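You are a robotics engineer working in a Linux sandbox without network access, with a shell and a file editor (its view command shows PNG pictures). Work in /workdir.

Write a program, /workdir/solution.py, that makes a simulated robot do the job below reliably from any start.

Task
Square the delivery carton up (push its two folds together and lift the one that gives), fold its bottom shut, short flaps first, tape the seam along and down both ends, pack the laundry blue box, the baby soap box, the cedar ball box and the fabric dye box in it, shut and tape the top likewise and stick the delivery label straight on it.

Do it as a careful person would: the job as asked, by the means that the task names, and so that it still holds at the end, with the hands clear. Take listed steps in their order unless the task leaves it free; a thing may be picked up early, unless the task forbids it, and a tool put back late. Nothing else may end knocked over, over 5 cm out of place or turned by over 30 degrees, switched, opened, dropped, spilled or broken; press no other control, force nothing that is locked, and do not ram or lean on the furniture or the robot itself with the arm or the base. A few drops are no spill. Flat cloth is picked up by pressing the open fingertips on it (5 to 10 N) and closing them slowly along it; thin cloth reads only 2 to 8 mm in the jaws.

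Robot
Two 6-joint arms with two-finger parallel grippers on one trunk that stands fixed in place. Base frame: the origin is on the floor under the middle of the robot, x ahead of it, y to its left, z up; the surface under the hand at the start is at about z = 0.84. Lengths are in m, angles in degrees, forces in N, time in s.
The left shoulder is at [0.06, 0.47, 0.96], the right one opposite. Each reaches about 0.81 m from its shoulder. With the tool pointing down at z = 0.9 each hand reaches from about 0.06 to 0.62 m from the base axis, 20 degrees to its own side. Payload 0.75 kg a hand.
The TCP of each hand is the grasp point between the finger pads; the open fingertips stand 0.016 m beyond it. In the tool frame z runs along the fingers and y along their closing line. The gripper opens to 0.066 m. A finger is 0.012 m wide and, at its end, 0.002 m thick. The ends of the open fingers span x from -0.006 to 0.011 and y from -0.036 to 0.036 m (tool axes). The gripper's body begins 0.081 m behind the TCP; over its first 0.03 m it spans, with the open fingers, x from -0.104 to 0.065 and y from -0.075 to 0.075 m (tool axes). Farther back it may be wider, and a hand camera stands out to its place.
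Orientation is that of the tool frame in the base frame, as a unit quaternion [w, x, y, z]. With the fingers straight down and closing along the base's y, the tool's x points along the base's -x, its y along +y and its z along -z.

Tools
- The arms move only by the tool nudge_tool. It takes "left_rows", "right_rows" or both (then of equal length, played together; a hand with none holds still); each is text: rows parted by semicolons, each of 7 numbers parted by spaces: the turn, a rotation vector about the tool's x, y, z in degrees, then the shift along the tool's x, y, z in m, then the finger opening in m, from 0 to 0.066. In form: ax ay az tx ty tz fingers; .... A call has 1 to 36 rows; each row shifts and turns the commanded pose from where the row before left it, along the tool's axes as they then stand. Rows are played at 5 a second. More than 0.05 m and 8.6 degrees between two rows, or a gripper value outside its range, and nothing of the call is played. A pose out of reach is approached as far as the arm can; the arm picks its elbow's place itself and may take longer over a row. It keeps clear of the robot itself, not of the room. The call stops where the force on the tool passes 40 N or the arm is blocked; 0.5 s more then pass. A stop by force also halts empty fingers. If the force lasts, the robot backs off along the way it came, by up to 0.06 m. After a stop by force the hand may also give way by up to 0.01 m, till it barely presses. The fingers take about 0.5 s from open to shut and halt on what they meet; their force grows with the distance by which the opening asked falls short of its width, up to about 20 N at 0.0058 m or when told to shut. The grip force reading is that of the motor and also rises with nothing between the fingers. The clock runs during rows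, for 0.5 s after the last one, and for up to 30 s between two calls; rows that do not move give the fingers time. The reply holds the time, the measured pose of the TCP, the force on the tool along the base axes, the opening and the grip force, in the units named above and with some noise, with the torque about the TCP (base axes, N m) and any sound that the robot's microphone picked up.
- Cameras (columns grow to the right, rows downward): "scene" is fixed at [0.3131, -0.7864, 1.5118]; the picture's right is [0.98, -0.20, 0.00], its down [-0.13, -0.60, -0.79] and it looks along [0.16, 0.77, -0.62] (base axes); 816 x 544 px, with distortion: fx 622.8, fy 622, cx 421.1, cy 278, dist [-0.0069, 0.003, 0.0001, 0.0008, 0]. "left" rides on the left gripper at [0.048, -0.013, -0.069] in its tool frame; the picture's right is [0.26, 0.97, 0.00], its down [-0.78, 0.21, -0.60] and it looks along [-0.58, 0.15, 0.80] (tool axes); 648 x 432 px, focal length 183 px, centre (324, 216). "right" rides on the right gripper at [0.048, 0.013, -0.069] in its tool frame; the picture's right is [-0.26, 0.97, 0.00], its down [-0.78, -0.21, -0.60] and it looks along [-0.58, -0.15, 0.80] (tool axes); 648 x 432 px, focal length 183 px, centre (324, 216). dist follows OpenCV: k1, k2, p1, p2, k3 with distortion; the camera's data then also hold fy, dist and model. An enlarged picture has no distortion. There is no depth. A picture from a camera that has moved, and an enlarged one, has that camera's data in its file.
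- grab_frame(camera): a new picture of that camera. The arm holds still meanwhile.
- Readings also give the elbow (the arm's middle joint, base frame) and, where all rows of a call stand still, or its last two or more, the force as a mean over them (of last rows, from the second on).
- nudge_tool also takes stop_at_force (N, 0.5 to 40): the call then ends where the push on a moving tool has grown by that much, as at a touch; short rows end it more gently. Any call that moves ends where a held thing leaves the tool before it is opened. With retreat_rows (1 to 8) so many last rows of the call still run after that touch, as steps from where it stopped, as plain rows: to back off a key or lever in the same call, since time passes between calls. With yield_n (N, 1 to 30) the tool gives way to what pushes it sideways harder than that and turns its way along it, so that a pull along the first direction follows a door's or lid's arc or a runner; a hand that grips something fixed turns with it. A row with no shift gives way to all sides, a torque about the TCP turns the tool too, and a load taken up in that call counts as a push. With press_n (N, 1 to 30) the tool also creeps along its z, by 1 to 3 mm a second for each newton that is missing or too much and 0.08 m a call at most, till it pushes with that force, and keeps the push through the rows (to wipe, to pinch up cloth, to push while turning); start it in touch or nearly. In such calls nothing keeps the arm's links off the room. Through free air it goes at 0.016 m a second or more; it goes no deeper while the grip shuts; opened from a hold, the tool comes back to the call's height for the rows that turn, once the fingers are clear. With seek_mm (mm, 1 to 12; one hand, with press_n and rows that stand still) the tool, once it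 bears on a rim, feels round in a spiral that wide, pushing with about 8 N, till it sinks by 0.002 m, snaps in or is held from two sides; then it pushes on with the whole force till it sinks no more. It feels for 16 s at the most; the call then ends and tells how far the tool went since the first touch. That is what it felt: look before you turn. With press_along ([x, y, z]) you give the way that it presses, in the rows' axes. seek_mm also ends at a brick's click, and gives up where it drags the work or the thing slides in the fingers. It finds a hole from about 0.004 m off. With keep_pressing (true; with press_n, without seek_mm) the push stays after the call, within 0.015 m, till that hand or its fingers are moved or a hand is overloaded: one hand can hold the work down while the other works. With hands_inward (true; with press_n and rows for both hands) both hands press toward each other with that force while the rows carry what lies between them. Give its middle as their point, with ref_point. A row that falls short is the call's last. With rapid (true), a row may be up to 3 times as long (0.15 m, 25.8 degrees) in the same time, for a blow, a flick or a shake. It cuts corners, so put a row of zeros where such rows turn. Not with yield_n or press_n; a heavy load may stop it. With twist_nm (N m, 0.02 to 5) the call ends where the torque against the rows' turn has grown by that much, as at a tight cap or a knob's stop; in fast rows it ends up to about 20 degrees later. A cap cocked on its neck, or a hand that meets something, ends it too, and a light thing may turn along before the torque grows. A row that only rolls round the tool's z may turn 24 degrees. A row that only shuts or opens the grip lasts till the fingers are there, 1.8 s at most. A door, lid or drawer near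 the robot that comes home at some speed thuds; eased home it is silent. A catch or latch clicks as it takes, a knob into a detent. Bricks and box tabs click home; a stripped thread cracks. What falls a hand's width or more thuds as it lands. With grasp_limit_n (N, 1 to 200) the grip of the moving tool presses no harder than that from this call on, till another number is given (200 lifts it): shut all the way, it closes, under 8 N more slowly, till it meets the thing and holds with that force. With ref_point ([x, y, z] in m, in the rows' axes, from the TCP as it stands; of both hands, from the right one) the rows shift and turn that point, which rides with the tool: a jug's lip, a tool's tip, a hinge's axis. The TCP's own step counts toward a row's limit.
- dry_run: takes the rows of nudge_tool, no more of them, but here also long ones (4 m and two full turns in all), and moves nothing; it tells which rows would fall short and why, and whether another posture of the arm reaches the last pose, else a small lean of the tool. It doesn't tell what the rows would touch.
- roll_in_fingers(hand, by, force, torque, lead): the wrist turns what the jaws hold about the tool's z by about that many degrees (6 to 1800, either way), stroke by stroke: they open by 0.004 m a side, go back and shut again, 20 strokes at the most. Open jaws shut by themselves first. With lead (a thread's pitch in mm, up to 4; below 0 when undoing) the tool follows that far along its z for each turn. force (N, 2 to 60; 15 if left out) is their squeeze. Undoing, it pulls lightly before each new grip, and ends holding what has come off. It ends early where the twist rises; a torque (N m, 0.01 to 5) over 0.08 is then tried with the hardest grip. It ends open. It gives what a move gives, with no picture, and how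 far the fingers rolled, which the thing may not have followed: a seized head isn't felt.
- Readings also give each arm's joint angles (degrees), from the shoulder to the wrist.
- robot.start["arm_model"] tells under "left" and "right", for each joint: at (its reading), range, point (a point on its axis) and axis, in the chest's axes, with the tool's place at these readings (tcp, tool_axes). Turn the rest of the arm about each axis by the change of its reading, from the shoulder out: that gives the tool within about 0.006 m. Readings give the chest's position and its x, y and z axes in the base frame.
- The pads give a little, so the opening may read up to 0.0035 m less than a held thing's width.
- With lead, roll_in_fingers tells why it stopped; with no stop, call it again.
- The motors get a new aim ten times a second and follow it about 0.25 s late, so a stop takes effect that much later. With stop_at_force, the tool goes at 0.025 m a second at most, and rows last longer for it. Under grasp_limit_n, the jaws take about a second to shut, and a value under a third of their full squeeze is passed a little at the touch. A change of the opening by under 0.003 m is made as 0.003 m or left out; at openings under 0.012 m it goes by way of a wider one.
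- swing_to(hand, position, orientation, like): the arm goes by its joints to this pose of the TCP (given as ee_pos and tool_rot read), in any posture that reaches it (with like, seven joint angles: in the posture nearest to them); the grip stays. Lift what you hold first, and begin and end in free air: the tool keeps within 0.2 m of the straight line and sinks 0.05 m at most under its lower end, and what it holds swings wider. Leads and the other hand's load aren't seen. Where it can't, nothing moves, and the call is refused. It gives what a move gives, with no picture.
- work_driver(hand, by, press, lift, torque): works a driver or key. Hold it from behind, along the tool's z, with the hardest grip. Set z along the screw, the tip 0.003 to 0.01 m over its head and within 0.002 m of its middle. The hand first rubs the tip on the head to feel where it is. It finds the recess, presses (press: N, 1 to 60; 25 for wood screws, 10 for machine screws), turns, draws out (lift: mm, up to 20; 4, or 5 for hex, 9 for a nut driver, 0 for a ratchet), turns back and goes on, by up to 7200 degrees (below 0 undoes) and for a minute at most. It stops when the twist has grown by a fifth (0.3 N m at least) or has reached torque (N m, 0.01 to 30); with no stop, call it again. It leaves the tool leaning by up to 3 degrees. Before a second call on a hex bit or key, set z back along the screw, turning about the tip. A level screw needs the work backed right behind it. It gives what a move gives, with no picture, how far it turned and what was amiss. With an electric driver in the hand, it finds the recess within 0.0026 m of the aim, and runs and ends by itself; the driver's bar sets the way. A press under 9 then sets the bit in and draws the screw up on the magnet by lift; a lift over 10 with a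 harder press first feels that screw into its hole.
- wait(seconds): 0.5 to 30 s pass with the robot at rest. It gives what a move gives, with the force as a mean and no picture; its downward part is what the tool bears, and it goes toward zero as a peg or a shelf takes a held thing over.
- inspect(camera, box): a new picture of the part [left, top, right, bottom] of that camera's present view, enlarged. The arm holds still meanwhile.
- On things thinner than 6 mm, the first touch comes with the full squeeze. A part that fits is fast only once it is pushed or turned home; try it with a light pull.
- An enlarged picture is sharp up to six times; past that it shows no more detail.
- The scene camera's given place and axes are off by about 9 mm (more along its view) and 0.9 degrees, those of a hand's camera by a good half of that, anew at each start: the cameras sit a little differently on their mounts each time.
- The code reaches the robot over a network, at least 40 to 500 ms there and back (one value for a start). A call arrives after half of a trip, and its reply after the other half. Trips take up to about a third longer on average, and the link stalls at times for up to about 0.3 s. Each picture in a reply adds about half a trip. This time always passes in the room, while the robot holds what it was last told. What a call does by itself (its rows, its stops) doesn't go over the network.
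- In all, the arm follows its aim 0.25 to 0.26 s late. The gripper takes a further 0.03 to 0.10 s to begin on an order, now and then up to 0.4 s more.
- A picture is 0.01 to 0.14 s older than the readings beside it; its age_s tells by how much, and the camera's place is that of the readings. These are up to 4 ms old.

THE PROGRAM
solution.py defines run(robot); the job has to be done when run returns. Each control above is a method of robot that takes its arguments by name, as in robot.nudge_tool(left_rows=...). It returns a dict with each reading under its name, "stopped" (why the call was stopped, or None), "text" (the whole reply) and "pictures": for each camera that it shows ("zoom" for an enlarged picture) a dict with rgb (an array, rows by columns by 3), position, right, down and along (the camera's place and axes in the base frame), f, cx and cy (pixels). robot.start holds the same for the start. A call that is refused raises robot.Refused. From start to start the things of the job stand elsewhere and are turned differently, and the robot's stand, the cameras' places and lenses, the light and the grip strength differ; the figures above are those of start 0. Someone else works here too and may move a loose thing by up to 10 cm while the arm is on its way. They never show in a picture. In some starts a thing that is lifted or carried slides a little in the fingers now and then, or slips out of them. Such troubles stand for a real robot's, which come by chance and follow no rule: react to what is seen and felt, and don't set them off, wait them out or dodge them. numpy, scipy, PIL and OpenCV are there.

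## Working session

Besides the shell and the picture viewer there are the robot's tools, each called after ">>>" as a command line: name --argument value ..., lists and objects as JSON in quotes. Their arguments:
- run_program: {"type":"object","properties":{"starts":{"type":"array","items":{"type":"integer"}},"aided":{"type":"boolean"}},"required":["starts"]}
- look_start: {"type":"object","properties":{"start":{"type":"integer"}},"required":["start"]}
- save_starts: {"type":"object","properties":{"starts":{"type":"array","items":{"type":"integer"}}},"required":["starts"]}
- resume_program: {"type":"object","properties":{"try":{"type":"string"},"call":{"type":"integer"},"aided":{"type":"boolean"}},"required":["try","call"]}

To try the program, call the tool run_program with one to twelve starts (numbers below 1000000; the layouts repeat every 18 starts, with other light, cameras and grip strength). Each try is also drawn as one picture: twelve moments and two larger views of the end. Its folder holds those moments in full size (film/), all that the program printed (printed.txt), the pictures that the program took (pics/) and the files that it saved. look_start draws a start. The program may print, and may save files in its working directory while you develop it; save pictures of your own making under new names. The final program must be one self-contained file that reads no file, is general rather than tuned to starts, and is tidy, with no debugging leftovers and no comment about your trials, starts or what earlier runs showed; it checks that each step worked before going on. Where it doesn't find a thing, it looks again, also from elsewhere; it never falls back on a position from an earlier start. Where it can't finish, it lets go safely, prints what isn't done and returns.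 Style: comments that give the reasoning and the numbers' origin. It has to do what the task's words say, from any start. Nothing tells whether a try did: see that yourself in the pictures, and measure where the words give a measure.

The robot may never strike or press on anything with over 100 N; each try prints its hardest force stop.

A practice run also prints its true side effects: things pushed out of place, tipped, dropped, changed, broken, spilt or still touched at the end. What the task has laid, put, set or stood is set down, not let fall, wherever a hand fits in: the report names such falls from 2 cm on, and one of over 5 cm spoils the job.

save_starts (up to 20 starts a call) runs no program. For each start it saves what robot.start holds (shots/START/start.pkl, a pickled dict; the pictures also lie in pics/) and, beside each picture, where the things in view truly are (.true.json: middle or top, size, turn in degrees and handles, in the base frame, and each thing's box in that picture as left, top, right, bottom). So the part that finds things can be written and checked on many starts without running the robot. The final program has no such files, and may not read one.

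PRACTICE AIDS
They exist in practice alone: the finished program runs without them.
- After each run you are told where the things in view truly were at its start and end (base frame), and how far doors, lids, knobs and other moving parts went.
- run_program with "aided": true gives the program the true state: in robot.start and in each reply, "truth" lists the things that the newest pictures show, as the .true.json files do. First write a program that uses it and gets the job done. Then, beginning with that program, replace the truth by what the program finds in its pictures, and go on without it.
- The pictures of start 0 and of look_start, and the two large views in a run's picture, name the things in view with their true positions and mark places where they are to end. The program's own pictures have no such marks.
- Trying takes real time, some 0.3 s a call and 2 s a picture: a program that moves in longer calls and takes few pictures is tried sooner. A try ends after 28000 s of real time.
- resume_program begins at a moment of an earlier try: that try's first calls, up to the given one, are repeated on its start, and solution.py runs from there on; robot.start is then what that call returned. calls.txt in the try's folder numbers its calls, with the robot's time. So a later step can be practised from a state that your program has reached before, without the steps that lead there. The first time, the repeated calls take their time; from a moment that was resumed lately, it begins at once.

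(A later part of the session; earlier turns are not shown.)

```bash
cd /workdir; cat src/h_look.py src/l_square.py
```

```text
from f_calibrate import *
# ---------------------------------------------------------------- looking

PLATFORM = span((-0.3, 0.2), (-0.7, 0.7), (0.7, 0.833))  # what the arms stand on
WORK_AREA = vec(0.47, -0.1, TABLE)  # the middle of what both hands reach; the search for the carton starts here
CAMERA = vec(0.048, 0, -0.069)  # where a hand's camera rides, but for 13 mm to the side
IN_JAWS = vec(8, 1.5, 8, 1.5, 8, 1.5)  # how a held thing may sit off, in tool axes: the jaws fix it along their line
LYING_STILL = vec(15, 15, 0.5, 0.1, 0.1, 8)  # how far a thing on the table may be from its guess: mm and degrees


class Looking:
    def blocks(self, without=None):
        """Everything that stands in the room, as far as it is known."""
        return np.concatenate([self.room, self.things(without)])

    def things(self, without=None, carried=False):
        known = [thing for thing in (self.carton, self.gun, self.label, self.feeder, *self.boards, *self.boxes)
                 if thing and thing.pose and thing is not without and (carried or not thing.holder)]
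        return np.concatenate([np.zeros((0, 8, 3))] + [thing.blocks() for thing in known])

    def travel(self, arm, pose, grip=None, like=None):
        if grip is not None and grip != arm.grip:
            self.rig.move({arm: float(grip)})
        for tries_left in (2, 1, 0):
            try:
                return travel(self.rig, arm, pose, self.blocks(), like, self.held[arm.name])
            except Stopped:
                if not tries_left:
                    raise

    def rest(self, arm):
        """Fold the arm up at its own side, out of the other one's way and of the scene camera's view."""
        q = vec(15 * arm.side, -25, 110, 0, 70, 0)
        self.travel(arm, arm.forward(q), None if arm.load else OPEN, q)

    def shot(self, camera):
        return View(self.rig.take(self.robot.grab_frame(camera=camera))['pictures'][camera], self.rig, camera)

    def watch(self, arm, point, distance, swerve=0, dip=45):
        """Take a picture of a point from about that far, from the arm's own side or `swerve` degrees round."""
        other = self.rig.arms[arm is self.left]
        blocks = np.concatenate([self.blocks(), other.solid(other.q)])
        toward = heading(point - arm.shoulder) + swerve
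        for more, steeper, round_ in itertools.product((0, 0.05, 0.1, 0.18), (0, -12, 12, -24), (0, -20, 20)):
            # The free part of the picture is centred 14 degrees off the fingers' direction.
            eye = Pose(point, aim(toward + round_, dip + steeper)).ahead(-distance - more)
            pose = eye * Pose(R=rot_y(14)) * Pose(-CAMERA)
            q = arm.posture(pose, vec(0, 0, 90, 0, 0, 0))
            if (q is not None and arm.stretch(pose) < REACH and abs(q[4]) > 10
                    and gap_to(arm, q, blocks, self.held[arm.name]) > 0.035):
                if norm(pose.p - arm.pose.p) > 0.015 or np.abs(q - arm.q).max() > 6 or arm.grip < OPEN:
                    self.travel(arm, pose, None if arm.load else OPEN, q)
                break
        return self.shot(arm.name)

    def find_flat_carton(self):
        """Find the flat carton, and calibrate the arms and the cameras on it."""
        rig = self.rig
        for swerve in (0, 25, -25):
            views = [self.watch(arm, WORK_AREA, 0.42, swerve * arm.side, 50) for arm in rig.arms] + [self.shot('scene')]
            start = vec(WORK_AREA[0], WORK_AREA[1] + WIDE / 2, 0)
            found = sweep_for(views, flat_blocks(start), ['tan'], 0.24, range(-24, 25, 8), step=0.012)[0] * on_table(start)
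            place = vec(*found.p[:2], heading(found.R[:, 0]))
            self.carton = lying(found, 2)
            views = []
            for arm, other in (rig.arms, rig.arms[::-1]):
                self.rest(other)
                if arm is self.left:
                    self.rest(arm)
                    views.append(self.shot('scene'))
                for q in calibration_postures(arm, self.carton.pose.p, self.blocks()):
                    self.travel(arm, arm.forward(q), like=q)
                    views.append(self.shot(arm.name))
            place, agreement = calibrate(rig, views, place)
            rig.take({})
            for arm in rig.arms:
                arm.q_goal, arm.goal = arm.q, arm.pose
            self.carton = lying(on_table(place), 2)
            print('calibrated', place, np.round(agreement, 2))
            if min(np.sort(agreement[1:10])[2], np.sort(agreement[10:])[2]) > 0.75:
                return views
        raise Trouble('the flat carton was not found')

    def fit_thing(self, thing, views, guess, spread=LYING_STILL, frame=Pose(), **options):
        """The pose near a guess, both in the axes of `frame`, that agrees best with the views, and how well it does."""
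        def pose(values):
            return nudged(values, guess.p) * guess

        values, _, agreement = fit(views, lambda values: (frame * pose(values))(thing.shape), np.zeros(6), spread,
                                   thing.colours, self.things(thing, True), step=min(0.008, thing.size[1] / 10), **options)
        return pose(values), agreement

    def support(self, point):
        """The height of the table, or of the board, under a point."""
        over = [board for board in self.boards if board.pose
                and (np.abs(board.pose.inv()(point)[:2]) < board.size[:2] / 2).all()]
        return TABLE + BOARD * bool(over)

    def search(self, thing, views, guess, reach, turns, enough=0.6):
        """Look for a thing on the table up to `reach` from a guess. Notes where it is, and tells if it was found."""
        pose, agreement = self.fit_thing(thing, views, guess)
        if agreement < enough + 0.2:
            for motion in sweep_for(views, guess(thing.shape), thing.colours, reach, turns, self.things(thing, True),
                                    min(0.008, thing.size[1] / 8))[:5]:
                pose, agreement = max((pose, agreement), self.fit_thing(thing, views, motion * guess), key=lambda pair: pair[1])
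                if agreement > enough + 0.25:
                    break
        self.seen(thing, views, pose, agreement)
        if agreement > enough:
            thing.pose = pose
        return agreement > enough

    def survey(self):
        """Find everything on the table."""
        views = self.find_flat_carton()
        flat = self.carton.blocks()
        (near, right, _), (far, left, _) = flat.min((0, 1)), flat.max((0, 1))
        over_table = [view for view in views if view.pose.p[0] > near]
        (self.table_edge, self.table_slant), _, agreement = fit(
            over_table, lambda values: Pose((values[0], 0, TABLE), rot_z(values[1]))(span((0, 1), (-1.5, 1.5), (-0.001, 0))[None]),
            vec(near - 0.04, 0), vec(0.05, 1), ['white'], flat, (70, 25, 8, 4), step=0.02)
        print('edge', self.table_edge, agreement)
        corners = (self.table_edge, right - 0.35), (far + 0.1, left + 0.35)
        for swerve in (0, 30, -30):
            roll = spot(views, ['tape'], *corners, TABLE + 0.05, 0.1)
            goods = np.mean([spot(views, box.colours, *corners, TABLE + 0.035, 0.04) for box in self.boxes], 0)
            close = [self.watch(self.right, roll - 0.07 * X, 0.3, swerve + more, dip) for more, dip in ((0, 75), (45, 60))]
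            self.rest(self.right)
            close += [self.watch(self.left, goods + 0.02 * X, 0.3, swerve + more, dip) for more, dip in ((30, 55), (-15, 70))]
            views += close
            found = [self.gun.pose or self.search(self.gun, close[:2], Pose(vec(*(roll - ROLL)[:2], TABLE + BOARD + 0.029)), 0.04, range(-40, 41, 10))]
            for box in self.boxes:
                guess = Pose(spot(close[2:], box.colours, *corners, TABLE + BOARD + box.size[2] / 2, 0.04))
                found.append(box.pose or self.search(box, close[2:] + views[:1], guess, 0.02, range(0, 180, 15)))
            guess = Pose(spot(views, ['dark'], goods[:2] - (0, 0.15), goods[:2] + (0.3, 0.15), TABLE + BOARD + FEEDER[2] / 2, 0.1))
            found.append(self.feeder.pose or self.search(self.feeder, close[2:] + views[:1], guess, 0.05, range(-20, 21, 10), 0.35))
            top = (self.feeder.pose or guess) * Pose((-0.025, 0, FEEDER[2] / 2))
            found.append(self.label.pose or self.search(self.label, close[2:] + views[:1], top, 0.04, range(-10, 11, 5), 0.5))
            for board, middle, pair in zip(self.boards, (roll - ROLL, goods + 0.09 * X), (close[:2], close[2:])):
                found.append(board.pose or self.search(board, pair + views[:1], Pose(vec(*middle[:2], TABLE + BOARD)), 0.06, range(-20, 21, 5), 0.4))
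            if all(found):
                break
        else:
            raise Trouble('not all the things of the job were found')
        # The instruction sheet leans away behind the carton; the hands keep out of that wedge.
        self.room = np.array([PLATFORM, on_table((self.table_edge, 0, self.table_slant))(span((0, 0.8), (-0.9, 0.9), (-0.14, 0))),
                              Pose((far + 0.09, (left + right) / 2, TABLE), rot_y(30))(span((0, 0.2), (-0.25, 0.2), (0, 0.35)))])
        self.gun_home = self.gun.pose

    def see(self, thing, arm, distance=0.24, dip=65):
        """Find a thing that lies on the table anew; someone may have moved it by 0.1 m. Looks from three sides."""
        views = []
        for swerve in (0, 35, -35):
            views.append(self.watch(arm, thing.pose(thing.shape).mean((0, 1)), distance + abs(swerve) / 400, swerve, dip))
            if self.search(thing, views, thing.pose, 0.12 if swerve else 0.02, range(-45, 46, 15)):
                return
        raise Trouble(f'the {thing.name} was not found')

    def stays(self, thing, arm, within=0.004):
        """From where the hand is now, just before it takes a thing: is that still where it was seen?"""
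        before = thing.pose
        return self.search(thing, [self.shot(arm.name)], before, 0.01, (0,), 0.5) and np.abs(
            thing.pose(thing.shape) - before(thing.shape)).max() < within

    def see_held(self, thing, *cameras):
        """Measure how a thing sits in the jaws."""
        views = [self.shot(camera) for camera in cameras]
        pose, agreement = self.fit_thing(thing, views, thing.in_hand, IN_JAWS, thing.holder.pose)
        self.seen(thing, views, thing.holder.pose * pose, agreement)
        if agreement > 0.5:
            thing.in_hand = pose
        return agreement > 0.5

    def fit_carton(self, views, guess, spread=LYING_STILL):
        taped = guess.flaps[BOTTOM].max() > 45
        place = place_of(guess) if guess.lies else guess.pose

        def model(values):
            pose = nudged(values[:6], place.p) * place
            return lying(pose, values[6]) if guess.lies else Carton(pose, values[6], [guess.flaps[BOTTOM], values[7:]])

        prior = np.r_[np.zeros(6), guess.shear, guess.flaps[TOP]]
        spread = np.r_[spread, 0.3 if taped or guess.shear < 5 else 8, [10] * 4]
        values, _, agreement = fit(views, lambda values: model(values).blocks(), prior, spread, guess.colours,
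                                   self.things(self.carton, True), (20, 10, 5, 3))
        return model(values), agreement

    def see_carton(self):
        """Draw both hands back, and find the carton's place and its folds from them."""
        views = []
        for swerve in (0, 25, -25):
            middle = self.carton.blocks().mean((0, 1))
            views += [self.watch(arm, middle, 0.36, swerve, 45) for arm in self.rig.arms if not arm.load]
            views += [] if swerve else [self.shot('scene')]
            carton, agreement = self.fit_carton(views, self.carton)
            if agreement < 0.75:
                for motion in sweep_for(views, self.carton.blocks(), carton.colours, 0.12, range(-30, 31, 10))[:2]:
                    guess = Carton(motion * self.carton.pose, self.carton.shear, self.carton.flaps)
                    carton, agreement = max((carton, agreement), self.fit_carton(views, guess), key=lambda pair: pair[1])
            self.carton = self.seen_carton(views, carton, agreement) or self.carton
            if agreement > 0.6:
                self.carton = carton
                return
        raise Trouble('the carton was not found as it should be')

    def carton_stays(self, within=0.005):
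        """From where the hands are now, just before they touch the carton: is it still where it was seen?"""
        views = [self.shot(camera) for camera in ('left', 'right', 'scene')]
        carton, agreement = self.fit_carton(views, self.carton)
        self.seen_carton(views, carton, agreement)
        if agreement < 0.5 or np.abs(carton.blocks()[::3] - self.carton.blocks()[::3]).max() > within:
            raise Trouble('the carton has been moved')

    def carry(self, arm, thing, mass):
        """Note that the hand now holds the thing."""
        thing.holder, thing.in_hand = arm, arm.pose.inv() * thing.pose
        arm.load = (mass, thing.in_hand.p)
        self.held[arm.name] = thing.in_hand(edge_points(thing.parts, 0.03))

    def let_go(self, thing):
        arm = thing.holder
        thing.pose, thing.holder = arm.pose * thing.in_hand, None
        arm.load, self.held[arm.name] = None, ()

    def seen_carton(self, views, carton, agreement):
        pass

    def seen(self, thing, views, pose, agreement):
        pass
from h_look import *
# ---------------------------------------------------------------- squaring the carton

OVERBEND = 132  # the corners keep six tenths of this; much less lets the tube fall flat again


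def sweep(start, end):
    return np.linspace(start, end, 2 + int(abs(end - start) / 6))


class Squaring:
    def open_tube(self):
        """The left fingertips push against the left fold's flap and hold the lower wall by the 4 mm that its own flap
        stands out. The right ones push the right fold toward them and lift it."""
        rig, left, right = self.rig, self.left, self.right
        place = place_of(self.carton)
        across = -0.04  # lifted any farther from the left hand, the carton would tip and slip from under it

        def lip(x, z):
            """The left tool with its foremost corner x beyond the lower flap's edge."""
            return tip(place((x - HINGE[0] - FLAP + 0.006 * sind(slant), along, z)), place.R @ aim(slant, 42, 90))

        def fold(angle, radius=WIDE - 0.007, dip=None):
            """The right tool with its rear finger at the fold: alone, it fits between that and the tape gun's board."""
            R = place.R @ aim(90, dip or np.interp(angle, (0, 14, 45, 90), (83, 66, 62, 40)), 90)
            return tip(place((across, -LONG / 2 - radius * cosd(angle), 0.003 + radius * sind(angle))) + R[:, 1] * OPEN / 2, R)

        for slant, along in ((-25, 0), (-35, 0), (-45, 0.01), (-55, 0.025), (-62, 0.042), (-62, 0.06)):
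            if left.stretch(lip(0.01, 0)) < REACH:
                break
        gap = distances(place([(across, -LONG / 2 - WIDE, 0.005)]), self.boards[0].blocks()).min()
        beside = fold(0, WIDE + np.clip(gap - 0.007, 0.003, 0.007))
        self.travel(right, beside + 0.05 * Z, OPEN)
        self.travel(left, lip(-0.01, 0.05), 0)
        self.carton_stays()
        rig.move({left: lip(-0.01, 0.012), right: beside + 0.016 * Z}, speed=0.06)
        rig.settle(left, right)
        # The lip is only 3.5 mm high, so the left fingers feel for the table first.
        rig.move({left: left.pressing(lip(-0.01, 0), -3 * Z), right: beside}, speed=0.03)
        table = left.pose.ahead(TIP).p[2] - TABLE
        self.note(f'felt {table:.4f} {slant} gap {gap:.3f}')
        rig.move({left: lip(-0.01, table + 0.008)}, speed=0.03)
        rig.settle(left, within=0.0008)
        rig.move({left: lip(0.007, table + 0.008)}, speed=0.03)
        rig.move({left: left.pressing(lip(0.007, table + CARD), -9 * Z)}, speed=0.03)
        reached = 0
        for angle in (0, 8, 18, 40, OVERBEND):
            self.note(f'lift {reached} {left.pose.ahead(TIP).p[2] - TABLE - table:.4f}')
            if left.pose.ahead(TIP).p[2] < TABLE + table + CARD / 3:
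                break  # the left fingers have dropped off the lip
            rig.move({right: [fold(angle) for angle in sweep(reached, angle)]}, speed=0.07 if angle else 0.03)
            reached = angle
        else:
            self.dwell()
        back = [fold(angle, dip=40) for angle in sweep(OVERBEND, 60)] if reached == OVERBEND else map(fold, sweep(reached, 2))
        rig.move({right: list(back)}, speed=0.07)
        rig.move({right: right.goal.ahead(-0.06), left: [lip(0.004, 0.012), lip(-0.04, 0.03)]}, speed=0.08)
        self.carton = lying(place, 78 if reached == OVERBEND else 3)

    def stand_tube(self, goal):
        """The right jaws reach into the tube and take its upper wall behind the flap's crease. They push it square,
        and stand it on its top flaps at `goal`, with the wall that they hold toward the robot."""
        rig, right = self.rig, self.right
        place, shear = place_of(self.carton), self.carton.shear
        grip = tip(vec(0, WIDE / 2 + CARD / 2, 0.009 - HINGE[0]), EYE)

        def at(angle):
            carton = lying(place, angle)
            return carton.pose * (grip + vec(-cosd(angle), sind(angle) - 1, 0) * WIDE / 2)

        self.travel(right, at(shear).ahead(-0.11), 0.04, like=vec(85, 15, 125, -95, 87, -127))
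        rig.move({right: at(shear).ahead(-0.05)})
        rig.settle(right)
        rig.move({right: [at(shear), 0.0]}, speed=0.08, hold=2)
        if not 0.001 < right.opening < 0.006 and self.real:
            raise Trouble('the wall is not between the jaws')
        # Bent to their stop at 135 degrees, the corners come to rest square. The table's friction holds the lower wall.
        for shift, press in ((-0.035, 5), (0, 8), (0, 8)):
            if shear > 86:
                break
            place = place + shift * Y
            rig.move({right: at(shear) + 0.004 * Z}, speed=0.08)
            rig.move({right: [right.pressing(at(angle), -press * Z) for angle in sweep(shear, 135)]}, speed=0.07)
            self.note('bent')
            self.dwell()
            rig.move({right: [right.pressing(at(angle), -press * Z) for angle in sweep(135, 92)]}, speed=0.07)
            rig.move({right: at(90) + 0.012 * Z}, speed=0.06)
            views = [self.shot(camera) for camera in ('left', 'scene')]
            self.carton = lying(place + 0.012 * Z, 85)
            carton, agreement = self.fit_carton(views, self.carton, vec(5, 15, 3, 1, 1, 2))
            self.seen_carton(views, carton, agreement)
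            shear = carton.shear if agreement > 0.6 else 80
        right.load = (0.12, -grip.p)
        end = Pose(goal.p, goal.R @ np.diag([-1.0, 1, -1])) * grip
        rig.move({right: at(90) + vec(-0.02, -0.02, 0.065)})
        last = right.posture(end + 0.035 * Z, right.q_goal)
        if last is None:
            raise Trouble('the carton cannot be turned upright')
        way = [right.forward(q) for q in np.linspace(right.q_goal, last, 14)]
        rig.move({right: [pose + Z * max(0, TABLE + 0.03 - Carton(pose * grip.inv(), 90).blocks()[..., 2].min())
                          for pose in way]}, speed=0.15)
        self.note('turned')
        rig.move({right: [end + 0.015 * Z, end - 0.001 * Z]}, speed=0.05)
        right.load = None
        rig.move({right: 0.03}, hold=2)
        rig.move({right: end.ahead(-0.1)})
        self.carton = Carton(goal, 90)
```

```bash
cd /workdir; cat src/m_close.py src/n_tape.py
```

```text
from l_square import *
# ---------------------------------------------------------------- shutting an end


WRIST_LIMIT = 117  # the level right hand turns no farther left than this, beside the carton


def crease_force(bend):
    """A long crease takes about 7.5 N at 58 mm, once it is bent by 20 degrees; a short one two thirds of that."""
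    return 7.5 * min(max(bend / 20, 0), 1)


class Closing:
    """Folds the flaps of the end that faces up."""

    def fold_short_flaps(self):
        # Both flaps are pushed at once, so the forces cancel; two fingertips on each keep the open tube square.
        carton, rig = self.carton, self.rig
        taped = carton.flaps[BOTTOM, NEAR] > 45
        grip = {self.left: OPEN, self.right: 0.012 if taped else OPEN}

        def at(arm, angle):
            wall = LEFT if arm is self.left else RIGHT
            R = (aim(carton.seam - 180, np.interp(angle, (0, 90), (28, 37))) if arm is self.left
                 else aim(min(carton.seam, WRIST_LIMIT if taped else 180), np.interp(angle, (0, 90), (12, 42))))
            pose = carton.touch(wall, angle, 0, np.interp(angle, (30, 100), (0.058, 0.05)), R, grip[arm])
            return pose, -carton.flap(wall, angle).R[:, 2] * crease_force(angle) * 0.66

        for arm in (self.right, self.left):
            self.travel(arm, at(arm, -25)[0] + 0.02 * Z, grip[arm])
        rig.move({arm: [arm.pressing(*at(arm, angle)) for angle in sweep(-25, 104)] for arm in rig.arms}, speed=0.08)
        self.note('short')
        self.dwell()
        rig.move({arm: [at(arm, angle)[0] for angle in sweep(100, 35)] for arm in rig.arms}, speed=0.1)
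        rig.move({arm: arm.goal.ahead(-0.03) + 0.03 * Z for arm in rig.arms})
        carton.flaps[TOP, [LEFT, RIGHT]] = 66
        self.see_carton()

    def dwell(self):
        """Card that is held bent for ten seconds keeps six tenths of the bend."""
        self.rig.take(self.robot.wait(seconds=10))

    def crease_short_flap(self, wall):
        """Bend a short flap far into the empty carton, so that it stays shut by itself.

        The right fingers go down astride the wall and close: the forces stay within the hand."""
        carton, rig, right = self.carton, self.rig, self.right
        side = 1 if wall == LEFT else -1
        down = tip(carton.pose((side * (END - 0.006), -0.012, HINGE[1] - 0.023)), aim(carton.seam - 90, 80))
        self.travel(right, tip(down.ahead(TIP).p + 0.08 * Z, aim(carton.seam - 90, 72)), OPEN)
        rig.settle(right)
        rig.move({right: [down, 0.017]}, speed=0.06, hold=1)
        self.note('astride')
        self.dwell()
        rig.move({right: [OPEN, tip(down.ahead(TIP).p + 0.08 * Z, aim(carton.seam - 90, 72))]}, speed=0.08)
        carton.flaps[TOP, wall] = 89

    def long_flap(self, arm, angle, along, begin=None):
        """Where a hand is when it has pushed its long flap to that angle; with `begin`, leaning into the push."""
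        carton = self.carton
        if arm is self.left:
            # The fingers are turned toward the flap by more than they taper, so that their tip is what touches.
            wall, R = FAR, aim(carton.seam - 204, np.interp(angle, (20, 90), (18, 31)))
            pose = carton.touch(FAR, angle, -along, np.interp(angle, (50, 90), (0.06, 0.064)), R, 0)
        else:
            wall, R = NEAR, aim(carton.seam - 90, np.interp(angle, (-50, 0, 90), (22, 40, 55)))
            pose = carton.touch(NEAR, angle, along, np.interp(angle, (30, 90), (0.06, 0.05)), R, OPEN)
        if begin is None:
            return pose
        return arm.pressing(pose, -carton.flap(wall, angle).R[:, 2] * crease_force(angle - begin))

    def long_flap_place(self, begin):
        """How far left of the middle the long flaps are pushed: as little as the left arm's reach allows."""
        return next((along for along in (0.03, 0.045, 0.06, 0.072) if self.left.stretch(
            self.long_flap(self.left, min(begin - 15, 0), along)) < REACH), 0.085)

    def fold_long_flaps(self):
        carton, rig, left, right = self.carton, self.rig, self.left, self.right
        along = self.long_flap_place(0)
        for arm, grip in ((right, OPEN), (left, 0)):
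            self.travel(arm, self.long_flap(arm, -18, along) + 0.02 * Z, grip)
        rig.move({arm: self.long_flap(arm, -18, along) for arm in rig.arms})
        rig.settle(*rig.arms)
        for a, b in ((-18, 15), (15, 45), (45, 92)):
            rig.move({arm: [self.long_flap(arm, angle, along, 0) for angle in sweep(a, b)] for arm in rig.arms}, speed=0.06)
            self.note(f'long {b}')
        self.release_long_flaps({left: along, right: along})

    def release_long_flaps(self, along):
        carton, rig = self.carton, self.rig
        self.dwell()
        rig.move({arm: [self.long_flap(arm, angle, along[arm]) for angle in sweep(85, 30)] for arm in rig.arms}, speed=0.1)
        rig.move({arm: arm.goal.ahead(-0.04) + 0.02 * Z for arm in rig.arms})
        carton.flaps[TOP] = 54, 90, 54, 90
        self.see_carton()

    def fold_long_flaps_over_goods(self):
        """Over the goods the short flaps cannot be bent far enough to stay shut, and standing up they would jam the
        long ones. So the right jaws spread between their edges and hold them, and the carton, while the left hand
        folds the far flap over them. Then the left hand holds that one down while the right folds the near one."""
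        carton, rig, left, right = self.carton, self.rig, self.left, self.right
        far, short, near = carton.flaps[TOP, FAR], carton.flaps[TOP, [LEFT, RIGHT]].mean(), carton.flaps[TOP, NEAR]
        along = self.long_flap_place(far)

        def wedge(height):
            return tip(carton.pose((0, 0.028, HINGE[1] + height)), aim(carton.seam - 90, 82))

        self.travel(right, wedge(FLAP * cosd(short) + 0.03), 0.03)
        rig.settle(right)
        rig.move({right: [wedge(0.017), OPEN]}, speed=0.06, hold=1)
        self.note('in')
        # The flaps' edges catch on the tapering fingers and press the jaws together like a toggle. The jaws yield
        # step by step, so that it does not snap through. Their opening tells how far up the fingers the edges sit.
        depth, grip = 0.014, OPEN
        for _ in range(10):
            rig.move({right: (wedge(-depth), grip)}, speed=0.04)
            caught = np.interp((LONG + CARD - right.opening) / 2 - FLAP, FINGER[:, 3], TIP - FINGER[:, 0])
            lack = (right.pose.p - wedge(-caught).p)[2]
            self.note(f'wedge {depth:.4f} {caught:.4f} {lack:.4f}')
            if lack < 0.001:
                break
            depth, grip = depth + min(lack, 0.004), min(grip, right.opening + 0.004)
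        carton.flaps[TOP, [LEFT, RIGHT]] = 90
        self.travel(left, self.long_flap(left, far - 16, along) + 0.01 * Z, 0)
        rig.settle(left)
        for a, b in ((far - 16, -20), (-20, 10), (10, 45), (45, 90)):
            rig.move({left: [self.long_flap(left, angle, along, far) for angle in sweep(a, b)]}, speed=0.06)
            self.note(f'far {b}')
        rig.move({left: left.pressing(self.long_flap(left, 90, along), -21 * Z)}, speed=0.04)
        carton.flaps[TOP, FAR] = 90
        rig.move({right: [0.03, wedge(0.09)]}, speed=0.08)
        self.note('out')
        self.travel(right, self.long_flap(right, near - 16, along - 0.03), OPEN, like=vec(60, 0, 120, -40, 40, 50))
        rig.settle(right)
        for a, b in ((near - 16, -20), (-20, 10), (10, 45), (45, 92)):
            rig.move({right: [self.long_flap(right, angle, along - 0.03, near) for angle in sweep(a, b)]}, speed=0.06)
            self.note(f'near {b}')
        self.release_long_flaps({left: along, right: along - 0.03})
from m_close import *
# ---------------------------------------------------------------- taping

TAIL = LID - 0.051


def gun_at(roller, seam, lean):
    """The gun with its roller at a point, for taping toward the heading `seam`; at lean 0 its handle is upright."""
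    ahead = rot_z(seam) @ X
    x, y = -cosd(lean) * Z - sind(lean) * ahead, sind(lean) * Z - cosd(lean) * ahead
    R = np.column_stack([x, y, np.cross(x, y)])
    return Pose(roller - R @ ROLLER, R)


def twisted(gun, force, give):
    """The gun turned about the grip by `give` degrees per N m of its own weight and of a force on its roller."""
    grip, axis = gun(HANDLE), gun.R[:, 2]
    torque = np.cross(gun(ROLLER) - grip, force) + np.cross(gun((0.02, 0, 0)) - grip, -1.7 * Z)
    return gun.turned(give * axis * (axis @ torque), grip)


class Taping:
    """Takes the tape gun, tapes the seam that faces up, and lays the gun down."""

    def over_handle(self, gun, along, depth):
        """The right tool over the handle of the lying gun, its TCP that far below the handle's axis."""
        return Pose(gun((along, HANDLE[1], -depth)), aim(heading(gun.R[:, 0]), 90))

    def reach_for_gun(self, along, depth, above, opening):
        """Bring the right hand over the lying gun's handle, and see from there that it has not been moved."""
        for _ in range(4):
            self.travel(self.right, self.over_handle(self.gun.pose, along, depth) + above * Z, opening, vec(0, 0, 90, 0, 90, 0))
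            if self.stays(self.gun, self.right, 0.006):
                return self.over_handle(self.gun.pose, along, depth)
            self.see(self.gun, self.right, 0.3, 75)
        raise Trouble('the tape gun does not stay where it was seen')

    def slide_gun(self, goal):
        """Take the lying gun's handle between the fingertips and slide it over its board."""
        rig, right = self.rig, self.right
        start, end = self.reach_for_gun(-0.052, 0.004, 0.08, OPEN), self.over_handle(goal, -0.052, 0.004)
        rig.move({right: start + 0.035 * Z}, speed=0.08)
        rig.settle(right)
        rig.move({right: start}, speed=0.06)
        rig.settle(right)
        rig.move({right: 0.0}, hold=2)
        rig.move({right: end}, speed=0.06)
        rig.move({right: [0.05, end + 0.07 * Z]})
        self.gun.pose = goal
        self.see(self.gun, right, 0.3, 75)

    def overhanging(self, y):
        """The gun at that y, lying with the place where it is held 27 mm out over the table's edge."""
        point = vec(self.table_edge - y * sind(self.table_slant) - 0.027 - HANDLE[0], y, 0)
        return Pose(point + Z * (self.support(point + ROLL) + self.gun.size[2] / 2))

    def take_gun(self):
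        """Between the fingertips the gun would swing down. So its handle is drawn out over the table's edge and
        taken at the fingers' roots, where it lies against the hand."""
        rig, right, gun = self.rig, self.right, self.gun
        for _ in range(3):
            goal = self.overhanging(gun.pose.p[1])
            if abs(gun.pose(HANDLE)[0] - goal(HANDLE)[0]) < 0.008 and abs(heading(gun.pose.R[:, 0])) < 12:
                break
            self.slide_gun(goal)
        deep = self.reach_for_gun(HANDLE[0], 0.053, 0.125, OPEN)
        rig.move({right: (deep + 0.03 * Z, 0.05)}, speed=0.08)
        rig.settle(right)
        rig.move({right: deep}, speed=0.04)
        rig.settle(right, tries=1)
        rig.move({right: 0.0}, hold=3)
        self.carry(right, gun, 0.2)
        rig.move({right: deep + 0.12 * Z}, speed=0.06)
        self.note('gun up')
        # It can slide and swing in the plane of the jaws, which the left camera sees from the side.
        self.travel(right, Pose(self.carton.pose.p * (0, 1, 0) + (0.27, -0.13, 1.1), aim(0, 90)))
        self.watch(self.left, (right.pose * gun.in_hand).p, 0.26, -15, 10)
        self.see_held(gun, 'left', 'scene')

    def gun_has_shifted(self):
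        """Over the carton the cameras see the gun to about 5 mm only, so just a larger change is believed."""
        before = self.gun.in_hand
        self.see_held(self.gun, 'left', 'scene')
        if norm(self.gun.in_hand(ROLLER) - before(ROLLER)) < 0.009:
            self.gun.in_hand = before
        return self.gun.in_hand is not before

    def lay_gun(self, place):
        rig, right = self.rig, self.right
        deep = place * self.gun.in_hand.inv()
        self.travel(right, deep + 0.1 * Z, like=vec(0, 0, 90, 0, 90, 0))
        rig.move({right: deep + 0.025 * Z}, speed=0.08)
        rig.settle(right)
        rig.move({right: deep}, speed=0.03)
        self.let_go(self.gun)
        self.gun.pose = place
        rig.move({right: [0.05, deep + 0.11 * Z]}, speed=0.08)

    def hold_lid(self, along):
        """The left fingers come down astride the seam and hold both long flaps shut."""
        carton, rig, left = self.carton, self.rig, self.left

        def at(angle, dip):
            point = carton.flap(NEAR, angle)((along, 0.056, CARD / 2))
            _, half, z = carton.pose.inv()(point)
            pose = tip(carton.pose((along, 0, z + 0.004)), aim(carton.seam - 180, dip))
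            return left.pressing(pose, -Z * np.interp(angle, (52, 90), (0, 19))), min(OPEN, max(2 * half - 0.004, 0.03))

        dip = next((dip for dip in range(50, 30, -4) if left.stretch(at(45, dip)[0] + 0.025 * Z) < REACH), 30)
        self.travel(left, at(45, dip)[0] + 0.025 * Z, OPEN)
        rig.settle(left)
        rig.move({left: [at(angle, dip) for angle in sweep(50, 90)]}, speed=0.06, hold=1)

    def roller(self, x, z, facing, lean, force):
        """The right tool's pose with the roller pressing on the carton at (x, z) of its seam's plane.

        `facing` is the surface's direction: -90 the right wall, 0 the lid, 90 the left wall. The gun twists about
        the grip by 8 degrees per N m, wrist and pads together, and the arm gives by 1 mm for 0.8 N."""
        carton = self.carton
        normal = carton.pose.R @ vec(sind(facing), 0, cosd(facing))
        gun = gun_at(carton.pose((x, 0, z)) + normal * ROLLER_RADIUS, carton.seam, lean)
        pose = twisted(gun, normal * force, -8) * self.gun.in_hand.inv() - normal * force / 800
        # Over the lid the wrist is bent backward. Where it would be nearly straight, its last joint would run into
        # its stop, so there the gun is skewed by a few degrees.
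        skewed = [pose.turned(-skew * Z, gun(ROLLER)) for skew in (range(15) if facing == 0 else ())]
        return next((at for at in skewed if any(q[4] < 0 and q[3] > 20 and q[5] < 155 for q in self.right.postures(at))), pose)

    def over_the_top(self, start, end):
        """Postures from one call of `roller` to another, across the place where the wrist is straight.

        Keeping the gun upright there would spin the forearm into its stop. So the forearm and the wrist go evenly
        from the one value to the other, and the gun may lean sideways meanwhile; its roller stays where it should be."""
        right, ahead = self.right, self.carton.pose.R[:, 0]
        first, last = (next((q for q in right.postures(self.roller(*station)) if q[4] * side > 0), None)
                       for station, side in ((start, 1), (end, -1)))
        if first is None or last is None:
            raise Trouble('the gun cannot be brought round the first edge')
        point, postures = self.gun.in_hand(ROLLER), []
        for share in np.linspace(0, 1, 14):
            wanted, q = self.roller(*(vec(*start) + share * (vec(*end) - start))), first + share * (last - first)

            def miss(change):
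                pose = right.forward(q + np.insert(change, 3, (0, 0)))
                spin = turn_of(pose.R @ wanted.R.T)
                clear = unit(Z - ahead) * 0.025 * math.radians(norm(spin))  # a roller that leans dips one rim
                return [*(pose(point) - wanted(point) - clear) * 1000, spin @ np.cross(Z, ahead)]

            postures.append(q + np.insert(least_squares(miss, np.zeros(4)).x, 3, (0, 0)))
        return postures

    def roll(self, *stations, speed=0.05, tries=4):
        """Move the roller through stations, steering it by the joints' readings.

        The force readings are all friction. How hard the roller presses shows in how far the soft arm is held
        back; at the first station it goes deeper till that is right, and it keeps correcting from there."""
        right, carton = self.right, self.carton
        for index, station in enumerate(stations):
            x, z, facing, _, force = station
            normal = carton.pose.R @ vec(sind(facing), 0, cosd(facing))
            for _ in range(tries if index == 0 else 1):
                self.rig.move({right: self.roller(*station) + self.steer}, speed=speed)
                is_at, sent_to = ((pose * self.gun.in_hand)(ROLLER) for pose in (right.pose, right.goal))
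                miss = (carton.pose((x, 0, z)) + normal * ROLLER_RADIUS
                        - twisted(right.pose * self.gun.in_hand, normal * force, 3)(ROLLER))
                if force:
                    sunk = miss @ normal
                    lever = np.cross(is_at - right.pose.p, normal) @ right.pose.R[:, 2]
                    lacking = force * (1 / 800 + math.radians(4.9) * lever ** 2) - (is_at - sent_to) @ normal
                    miss = miss - normal * (sunk + (lacking if sunk < 0.008 else 0))
                self.steer = np.clip(self.steer + 0.7 * miss, -0.02, 0.02)
                self.look((x, z, is_at, miss))
                if norm(miss) < 0.003:
                    break

    def tape_seam(self):
        self.hold_lid(0.072)
        self.tape_first_wall()
        self.tape_lid()
        self.tape_last_wall()

    def tape_first_wall(self):
        rig, right = self.rig, self.right
        self.steer = np.zeros(3)
        self.travel(right, self.roller(-END - 0.05, LID + 0.01, -90, -48, 0), like=vec(0, 0, 90, 90, 60, 110))
        self.gun_has_shifted()
        self.roll((-END - 0.01, TAIL, -90, -55, 0))
        self.roll(*[(-END, z, -90, -55, 6.5) for z in (TAIL, LID - 0.03, LID - 0.009)], speed=0.04)
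        start, end = (-END - 0.002, LID, -70, -35, 0), (-END + 0.006, LID + 0.005, 0, 30, 0)
        rig.move({right: self.roller(*start)}, speed=0.06)
        rig.follow({right: self.over_the_top(start, end)})
        self.steer = np.zeros(3)
        self.roll(end)

    def tape_lid(self):
        carton, rig, left = self.carton, self.rig, self.left
        self.roll(*[(x, LID, 0, lean, 5) for x, lean in ((-END + 0.008, 30), (-0.07, 21), (-0.03, 12))], tries=2)
        # The tape holds the flaps now. The left hand makes way and holds the carton beside the tape,
        # because the tape's pull would tip it over.
        beside = self.beside_seam()
        rig.move({left: [left.pose + carton.pose.R @ vec(0.02, 0, 0.012), (beside + 0.02 * Z, 0.0)]}, speed=0.08)
        rig.settle(left)
        rig.move({left: [beside, left.pressing(beside, -14 * Z)]}, speed=0.05)
        self.roll(*[(x, LID, 0, lean, 5) for x, lean in ((0.015, 18), (0.06, 24), (END - 0.013, 30))], tries=1)
        self.steer = np.zeros(3)
        carton.flaps[TOP] = 90

    def beside_seam(self):
        return tip(self.carton.pose((0.09, -0.064, LID + 0.005)), aim(self.carton.seam - 222, 21))

    def tape_last_wall(self):
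        """Pressed end on, the gun tends to swing aside between the jaws till its roll lies against the hand.
        If it has done so, the wall is taped again with the gun as it then sits."""
        carton, rig, left, right = self.carton, self.rig, self.left, self.right
        self.roll((END, LID + 0.005, 15, 50, 0), (END + 0.004, LID + 0.003, 55, 75, 0), tries=1)
        for _ in range(3):
            self.roll((END + 0.006, LID - 0.008, 90, 85, 0))
            self.roll(*[(END, z, 90, 85, 5.5) for z in (LID - 0.012, LID - 0.03, TAIL)], speed=0.03)
            self.roll((END + 0.008, TAIL, 90, 85, 0), tries=1)
            if not self.gun_has_shifted():
                break
        # The blade cuts the tape once the gun is about 0.1 m from where it last stuck.
        off = self.roller(END, TAIL, 90, 85, 0)
        rig.move({right: [off + carton.pose.R @ vec(0.025, 0.025, 0.02), off + carton.pose.R @ vec(0.025, 0.07, 0.135)]}, speed=0.08)
        self.look((0, 0, X, X * 0))
        beside = self.beside_seam()
        rig.move({left: [beside + 0.015 * Z, beside + carton.pose.R @ vec(0.05, -0.01, 0.04)]})
```

```bash
cd /workdir; cat src/o_turn.py src/p_pack.py src/q_label.py src/z_job.py
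```

```text
from n_tape import *
# ---------------------------------------------------------------- turning the carton over


class Turning:
    def turn_over(self, place):
        """Hold the taped carton between both hands by its end walls, roll it over, and set it down at `place`.

        The hands are 150 mm across and have to clear the table both before and after, which is 180 mm apart in the
        carton's axes. So the jaws are upright, and the axis lies midway between the two."""
        carton, rig = self.carton, self.rig
        pivot = vec(0, 0, (LID - HINGE[0] - FLAP) / 2)

        def hand(arm, axis, roll, out=0.0):
            seam = heading(axis.R[:, 0])
            R = aim(seam + 180 if arm is self.left else min(seam, max(carton.seam, WRIST_LIMIT)), 0, 90 - roll * arm.side)
            return tip(axis((arm.side * (END + out), 0, 0)), R)

        def squeezing(axis, roll, force=9.0):
            return {arm: arm.pressing(hand(arm, axis, roll), -axis.R[:, 0] * arm.side * force) for arm in rig.arms}

        def bear(stations, speed):
            ways = [squeezing(*station) for station in stations]
            rig.move({arm: [way[arm] for way in ways] for arm in rig.arms}, speed=speed, spin=25)

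        start = Pose(carton.pose(pivot), rot_z(carton.seam))
        end = Pose(vec(*place.p[:2], TABLE + LID - pivot[2]), place.R)
        for arm, like in ((self.right, vec(0, 45, 85, 70, 110, -45)), (self.left, vec(-65, 35, 110, -10, -55, 95))):
            self.travel(arm, hand(arm, start, 0, 0.03) + 0.025 * Z, 0.032, like)
        rig.move({arm: hand(arm, start, 0, 0.012) for arm in rig.arms}, speed=0.06)
        rig.settle(*rig.arms)
        rig.move({arm: hand(arm, start, 0) for arm in rig.arms}, speed=0.03)
        bear([(start, 0, force) for force in (3, 6, 9)], 0.03)
        self.note('squeezed')
        bear([(start + height * Z, 0) for height in (0.015, 0.03, 0.045)], 0.05)
        self.note('lifted')
        for a in (0, 60, 120):
            bear([(start + 0.045 * Z, roll) for roll in range(a + 5, a + 61, 5)], 0.08)
            self.note('rolled')
        # With the jaws upright again, the carton can turn between them as on hinges.
        bear([(start.toward(end, share) + 0.045 * Z, 180) for share in np.linspace(0, 1, 7)[1:]], 0.06)
        bear([(end + height * Z, 180) for height in (0.03, 0.015, 0.006, 0)], 0.03)
        self.note('down')
        bear([(end, 180, force) for force in (6, 3, 0)], 0.03)
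        rig.move({arm: [hand(arm, end, 180, 0.015) + 0.003 * Z, hand(arm, end, 180, 0.035) + 0.04 * Z] for arm in rig.arms},
                 speed=0.06)
        self.carton = Carton(Pose(vec(*place.p[:2], TABLE + LID), place.R), 90, [[90] * 4, [0] * 4])
        self.note('off')
from o_turn import *
# ---------------------------------------------------------------- packing

SPREAD = -39  # where the long flaps rest after spreading
LEAN = 18  # the right hand holds a box leaning this far along it, so that its camera block fits in the carton


class Packing:
    def spread_long_flaps(self):
        """The hand is as wide as the carton, so both long flaps are bent outward first, at once for balance.

        A finger's edge lies across each flap's rim and presses toward the crease, so that friction holds it there."""
        carton, rig, left, right = self.carton, self.rig, self.left, self.right

        def at(arm, angle, share, dip):
            if arm is left:
                flap, R, edge = carton.flap(FAR, angle), aim(carton.seam - 207, dip), vec(0.0155, -0.035, -0.008)
            else:
                flap, R, edge = carton.flap(NEAR, angle), aim(carton.seam - 90, 58), vec(0.0155, 0, -0.008)
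            pose = Pose(flap((-0.082 * arm.side, FLAP, -CARD / 2)) - R @ edge, R)
            force = flap.R @ vec(0, -np.interp(-angle, (20, 65), (5, 1)), 0.76 * crease_force(-angle))
            return arm.pressing(pose, force * share)

        dip = next((dip for dip in range(50, 32, -3) if left.stretch(at(left, -45, 1, dip)) < REACH), 32)
        inward = {arm: carton.pose.R[:, 1] * arm.side for arm in rig.arms}
        for arm in (right, left):
            self.travel(arm, at(arm, 0, 0, dip) + 0.025 * Z + 0.004 * inward[arm], OPEN)
        rig.settle(*rig.arms)
        rig.move({arm: at(arm, 0, 0, dip) + 0.003 * Z for arm in rig.arms}, speed=0.04)
        self.note(f'hook {dip}')
        for a, b in ((0, -58),):
            rig.move({arm: [at(arm, angle, 1, dip) for angle in sweep(a, b)] for arm in rig.arms}, speed=0.05)
            self.note(f'spread {b}')
        self.dwell()
        rig.move({arm: [at(arm, angle, 0, dip) + 0.004 * Z for angle in sweep(-58, -30)] + [at(arm, -30, 0, dip) + 0.03 * Z]
                  for arm in rig.arms}, speed=0.08)
        carton.flaps[TOP, [FAR, NEAR]] = SPREAD

    def box_grip(self, box):
        """How the left hand takes the box: by its rear half, with the camera block trailing."""
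        left = self.left
        others = self.blocks(without=box)
        options = []
        for flip, dip, skew, bank in itertools.product((0, 180), (50, 45, 55), (0, 8, -8, 16, -16), (0, 8, -8)):
            frame = box.pose * Pose(R=rot_z(flip))
            pose = tip(frame((-0.014, 0, box.size[2] / 2 - 0.021)), frame.R @ rot_x(bank) @ aim(skew, dip, 180))
            way = [pose + 0.07 * Z, pose + 0.035 * Z, pose]
            for course in left.courses(way):
                gap = min(gap_to(left, q, others) for q in course)
                options.append((1000 * min(gap, 0.01) - abs(skew) / 6 - abs(bank) / 3 - abs(dip - 50) / 6
                                - 500 * max(0, max(map(left.stretch, way)) - REACH), frame, pose, course[0], gap, dip, skew, bank))
        if not options:
            raise Trouble(f'the {box.name} is out of reach')
        _, box.pose, pose, like, *info = max(options, key=lambda option: option[0])
        print('pick', box.name, info, like.round(), left.stretch(pose))
        return pose, like

    def pick_box(self, box):
        rig, left = self.rig, self.left
        for _ in range(4):
            pose, like = self.box_grip(box)
            self.travel(left, pose + 0.07 * Z, OPEN, like)
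            seen = box.pose
            if self.stays(box, left):
                break
            self.see(box, left)
        else:
            raise Trouble(f'the {box.name} does not stay where it was seen')
        pose = box.pose * seen.inv() * pose
        rig.move({left: pose + 0.03 * Z}, speed=0.1)
        rig.settle(left)
        rig.move({left: [pose, 0.0]}, speed=0.05, hold=2)
        self.carry(left, box, 0.06)
        rig.move({left: pose + 0.07 * Z}, speed=0.08)

    def hand_over(self, box):
        """Only the right arm reaches down into the carton; it takes the box from the left hand by its other half."""
        rig, left, right = self.rig, self.left, self.right
        grip = tip(vec(0.021, 0, box.size[2] / 2 - 0.012), aim(180, 90 - LEAN))
        place = Pose((min(self.table_edge + 0.03, 0.35), 0.0, 1.04), rot_z(-90) @ rot_y(12))
        self.travel(left, place * box.in_hand.inv())
        rig.settle(left)
        self.travel(right, (left.pose * box.in_hand * grip).ahead(-0.06), OPEN, like=vec(60, 0, 90, 0, 90, -20))
        self.see_held(box, 'left', 'right')
        take = left.pose * box.in_hand * grip
        rig.move({right: take.ahead(-0.03)}, speed=0.06)
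        rig.settle(right)
        rig.move({right: [take, 0.0]}, speed=0.04, hold=2)
        self.let_go(box)
        self.carry(right, box, 0.06)
        rig.move({left: [OPEN, left.goal - box.pose.R[:, 0] * 0.07]})

    def stow(self, box, end, side):
        """Set the box down in a quarter of the carton. The hand leans toward the middle both ways."""
        carton, rig, right = self.carton, self.rig, self.right
        floor = 2 * CARD - LID

        self.see_held(box, 'right', 'left')

        def at(x, y, height):
            R = rot_x(15 * side) @ rot_z(90 + 90 * end)
            return carton.pose * Pose((x * end, y * side, floor + box.size[2] / 2 + height), R) * box.in_hand.inv()

        way = [at(0.04, 0.022, 0.1), at(0.046, 0.028, 0.05), at(0.046, 0.032, 0.012)]
        self.travel(right, way[0], like=vec(40, 0, 90, 0, 90, -13 + 90 * end))
        rig.settle(right)
        rig.move({right: way[1]}, speed=0.08)
        rig.settle(right)
        rig.move({right: way[2]}, speed=0.04)
        self.note('low')
        self.let_go(box)
        rig.move({right: float(box.size[1] + 0.008)}, hold=1)
        rig.move({right: way[1::-1]}, speed=0.08)
        box.pose = carton.pose * Pose((0.046 * end, 0.032 * side, floor + box.size[2] / 2))
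from p_pack import *
# ---------------------------------------------------------------- the label

PINCH = 0.012  # how far onto the label the fingertips go


class Labelling:
    def take_label(self):
        """Pinch the end that stands out over the feeder. The hand dips so that its rail clears the board."""
        self.see(self.label, self.left)
        rig, left, label = self.rig, self.left, self.label.pose
        at = tip(label((PINCH - LABEL[0] / 2, 0, 0)), label.R @ aim(0, 18, 90))
        self.travel(left, at + label.R @ vec(-0.035, 0, 0.012), 0.022, like=vec(-50, 30, 100, -75, -54, 136))
        rig.move({left: at + label.R @ vec(-0.022, 0, 0)})
        rig.settle(left)
        rig.move({left: [at, 0.0]}, speed=0.04, hold=2)
        rig.move({left: [at + label.R @ vec(*step) for step in ((-0.01, 0, 0.02), (-0.07, 0, 0.06), (-0.13, 0, 0.1))]},
                 speed=0.05)
        self.label.pose = None
        self.held['left'] = aim(0, 18, 90).T @ vec(0.085, 0, -0.05) + vec((-0.04, 0, TIP), (0.04, 0, TIP))

    def stick_label(self):
        """The label goes lengthwise on the near long flap, as the instruction sheet shows it.

        Its free end hangs 50 mm down, 85 mm ahead of the fingers. That end is set down first and the hand sinks
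        backward. The right fingers keep it in place while the left ones slide off the glue, and press it down all
        over; wiping would drag the carton along."""
        carton, rig, left, right = self.carton, self.rig, self.left, self.right
        y = 0.036

        def holding(x, height):
            return tip(carton.pose((x, y, LID + height)), aim(carton.seam - 180, 22, 90))

        def dab(x, height, force=0):
            return right.pressing(tip(carton.pose((x, y, LID + 0.003 + height)), aim(carton.seam, 55)), -force * Z)

        def press(*places):
            rig.move({right: [pose for x in places for pose in (dab(x, 0.012), dab(x, 0, 7), dab(x, 0, 7), dab(x, 0.012))]},
                     speed=0.04)

        self.travel(left, holding(0.028, 0.085))
        rig.move({left: holding(0.028, 0.062)})
        rig.settle(left)
        self.tl('over')
        rig.move({left: [holding(0.028, 0.048), holding(0.038, 0.028), holding(0.043, 0.011)]}, speed=0.03)
        self.tl('laid')
        self.travel(right, dab(-0.047, 0.04), 0.054)
        rig.settle(right)
        press(-0.047, -0.028, -0.009)
        rig.move({right: dab(-0.009, 0, 6)}, speed=0.04)
        rig.move({left: [0.008, holding(0.07, 0.011), holding(0.13, 0.04)]}, speed=0.03)
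        self.held['left'] = ()
        self.tl('off')
        rig.move({right: dab(-0.009, 0.012)}, speed=0.04)
        press(0.009, 0.028, 0.047)
        rig.move({right: 0.016})
        press(0.047, 0.028, 0.009, -0.009, -0.028, -0.047)
        rig.move({right: dab(-0.047, 0.06)})
        self.tl('pressed')
from q_label import *
# ---------------------------------------------------------------- the job


class Job(Looking, Squaring, Closing, Taping, Turning, Packing, Labelling):
    def __init__(self, robot):
        self.robot, self.rig = robot, Rig(robot)
        self.left, self.right = self.rig.arms
        self.held = {'left': (), 'right': ()}
        self.carton = None
        self.gun = Thing('tape gun', ['red', 'tape'], (0.306, 0.125, 0.058), GUN_BLOCKS, GUN_SHAPE)
        self.boxes = [Thing(name, [colour], size) for name, colour, size in GOODS]
        self.label, self.feeder = Thing('label', ['white'], LABEL), Thing('label feeder', ['dark'], FEEDER)
        self.boards = [Thing(name, ['grey'], (0.34, wide, BOARD), span((-0.17, 0.17), (-wide / 2, wide / 2), (-BOARD, 0))[None],
                             block((0, 0, 0), (0.34, wide, 0.0004))[None])
                       for name, wide in (('tape gun board', 0.16), ('goods board', 0.22))]
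        # Till the table has been surveyed, the hands keep 0.1 m above it, and clear of its far side.
        self.room = np.array([PLATFORM, span((0.2, 1.1), (-0.9, 0.9), (0.7, TABLE + 0.1)), span((0.68, 1.1), (-0.9, 0.9), (0.7, 1.3))])

    def work_place(self, upright):
        """Where both hands reach the standing carton best, between the two boards (from a search over the moves)."""
        right, left = self.boards[0].blocks()[..., 1].max(), self.boards[1].blocks()[..., 1].min()
        if upright:
            x = self.table_edge + 0.065
            return Pose((x, min(max(-0.12 - 0.5 * (x - 0.335), right + 0.2), left - 0.145), TABLE + LID), rot_z(134))
        x = max(0.375, self.table_edge + 0.06)
        return Pose((x, min(max(-0.155, right + 0.155), left - 0.15), TABLE + HINGE[0] + FLAP), rot_z(121 if x < 0.42 else 118))

    def step_open(self):
        for _ in range(5):
            self.open_tube()
            self.see_carton()
            if self.carton.shear > 60:
                return
        raise Trouble('the carton could not be opened')

    def step_stand(self):
        self.stand_tube(self.work_place(False))
        self.see_carton()

    def step_short(self):
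        self.fold_short_flaps()

    def step_crease(self):
        for wall in (RIGHT, LEFT):
            self.crease_short_flap(wall)
        self.see_carton()

    def step_long(self):
        self.fold_long_flaps()

    def step_gun(self):
        self.take_gun()

    def step_tape(self):
        self.tape_seam()

    def step_lay(self):
        self.lay_gun(self.overhanging(self.boards[0].pose.p[1] - 0.16))
        self.see_carton()

    def step_turn(self):
        self.turn_over(self.work_place(True))
        self.see_carton()

    def step_spread(self):
        self.spread_long_flaps()
        self.see_carton()

    def step_pack(self):
        for box, (end, side) in zip(self.boxes, ((1, -1), (-1, -1), (1, 1), (-1, 1))):
            self.pick_box(box)
            self.hand_over(box)
            self.stow(box, end, side)
            self.search(box, [self.shot('right')], box.pose, 0.02, (-15, 0, 15))
            box.pose = None
        self.see_carton()

    def step_top(self):
        self.fold_long_flaps_over_goods()

    def step_home(self):
        self.lay_gun(self.overhanging(self.gun_home.p[1]))
        self.slide_gun(self.gun_home)
        self.see_carton()

    def step_label(self):
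        self.take_label()
        self.stick_label()
        self.see_carton()
```

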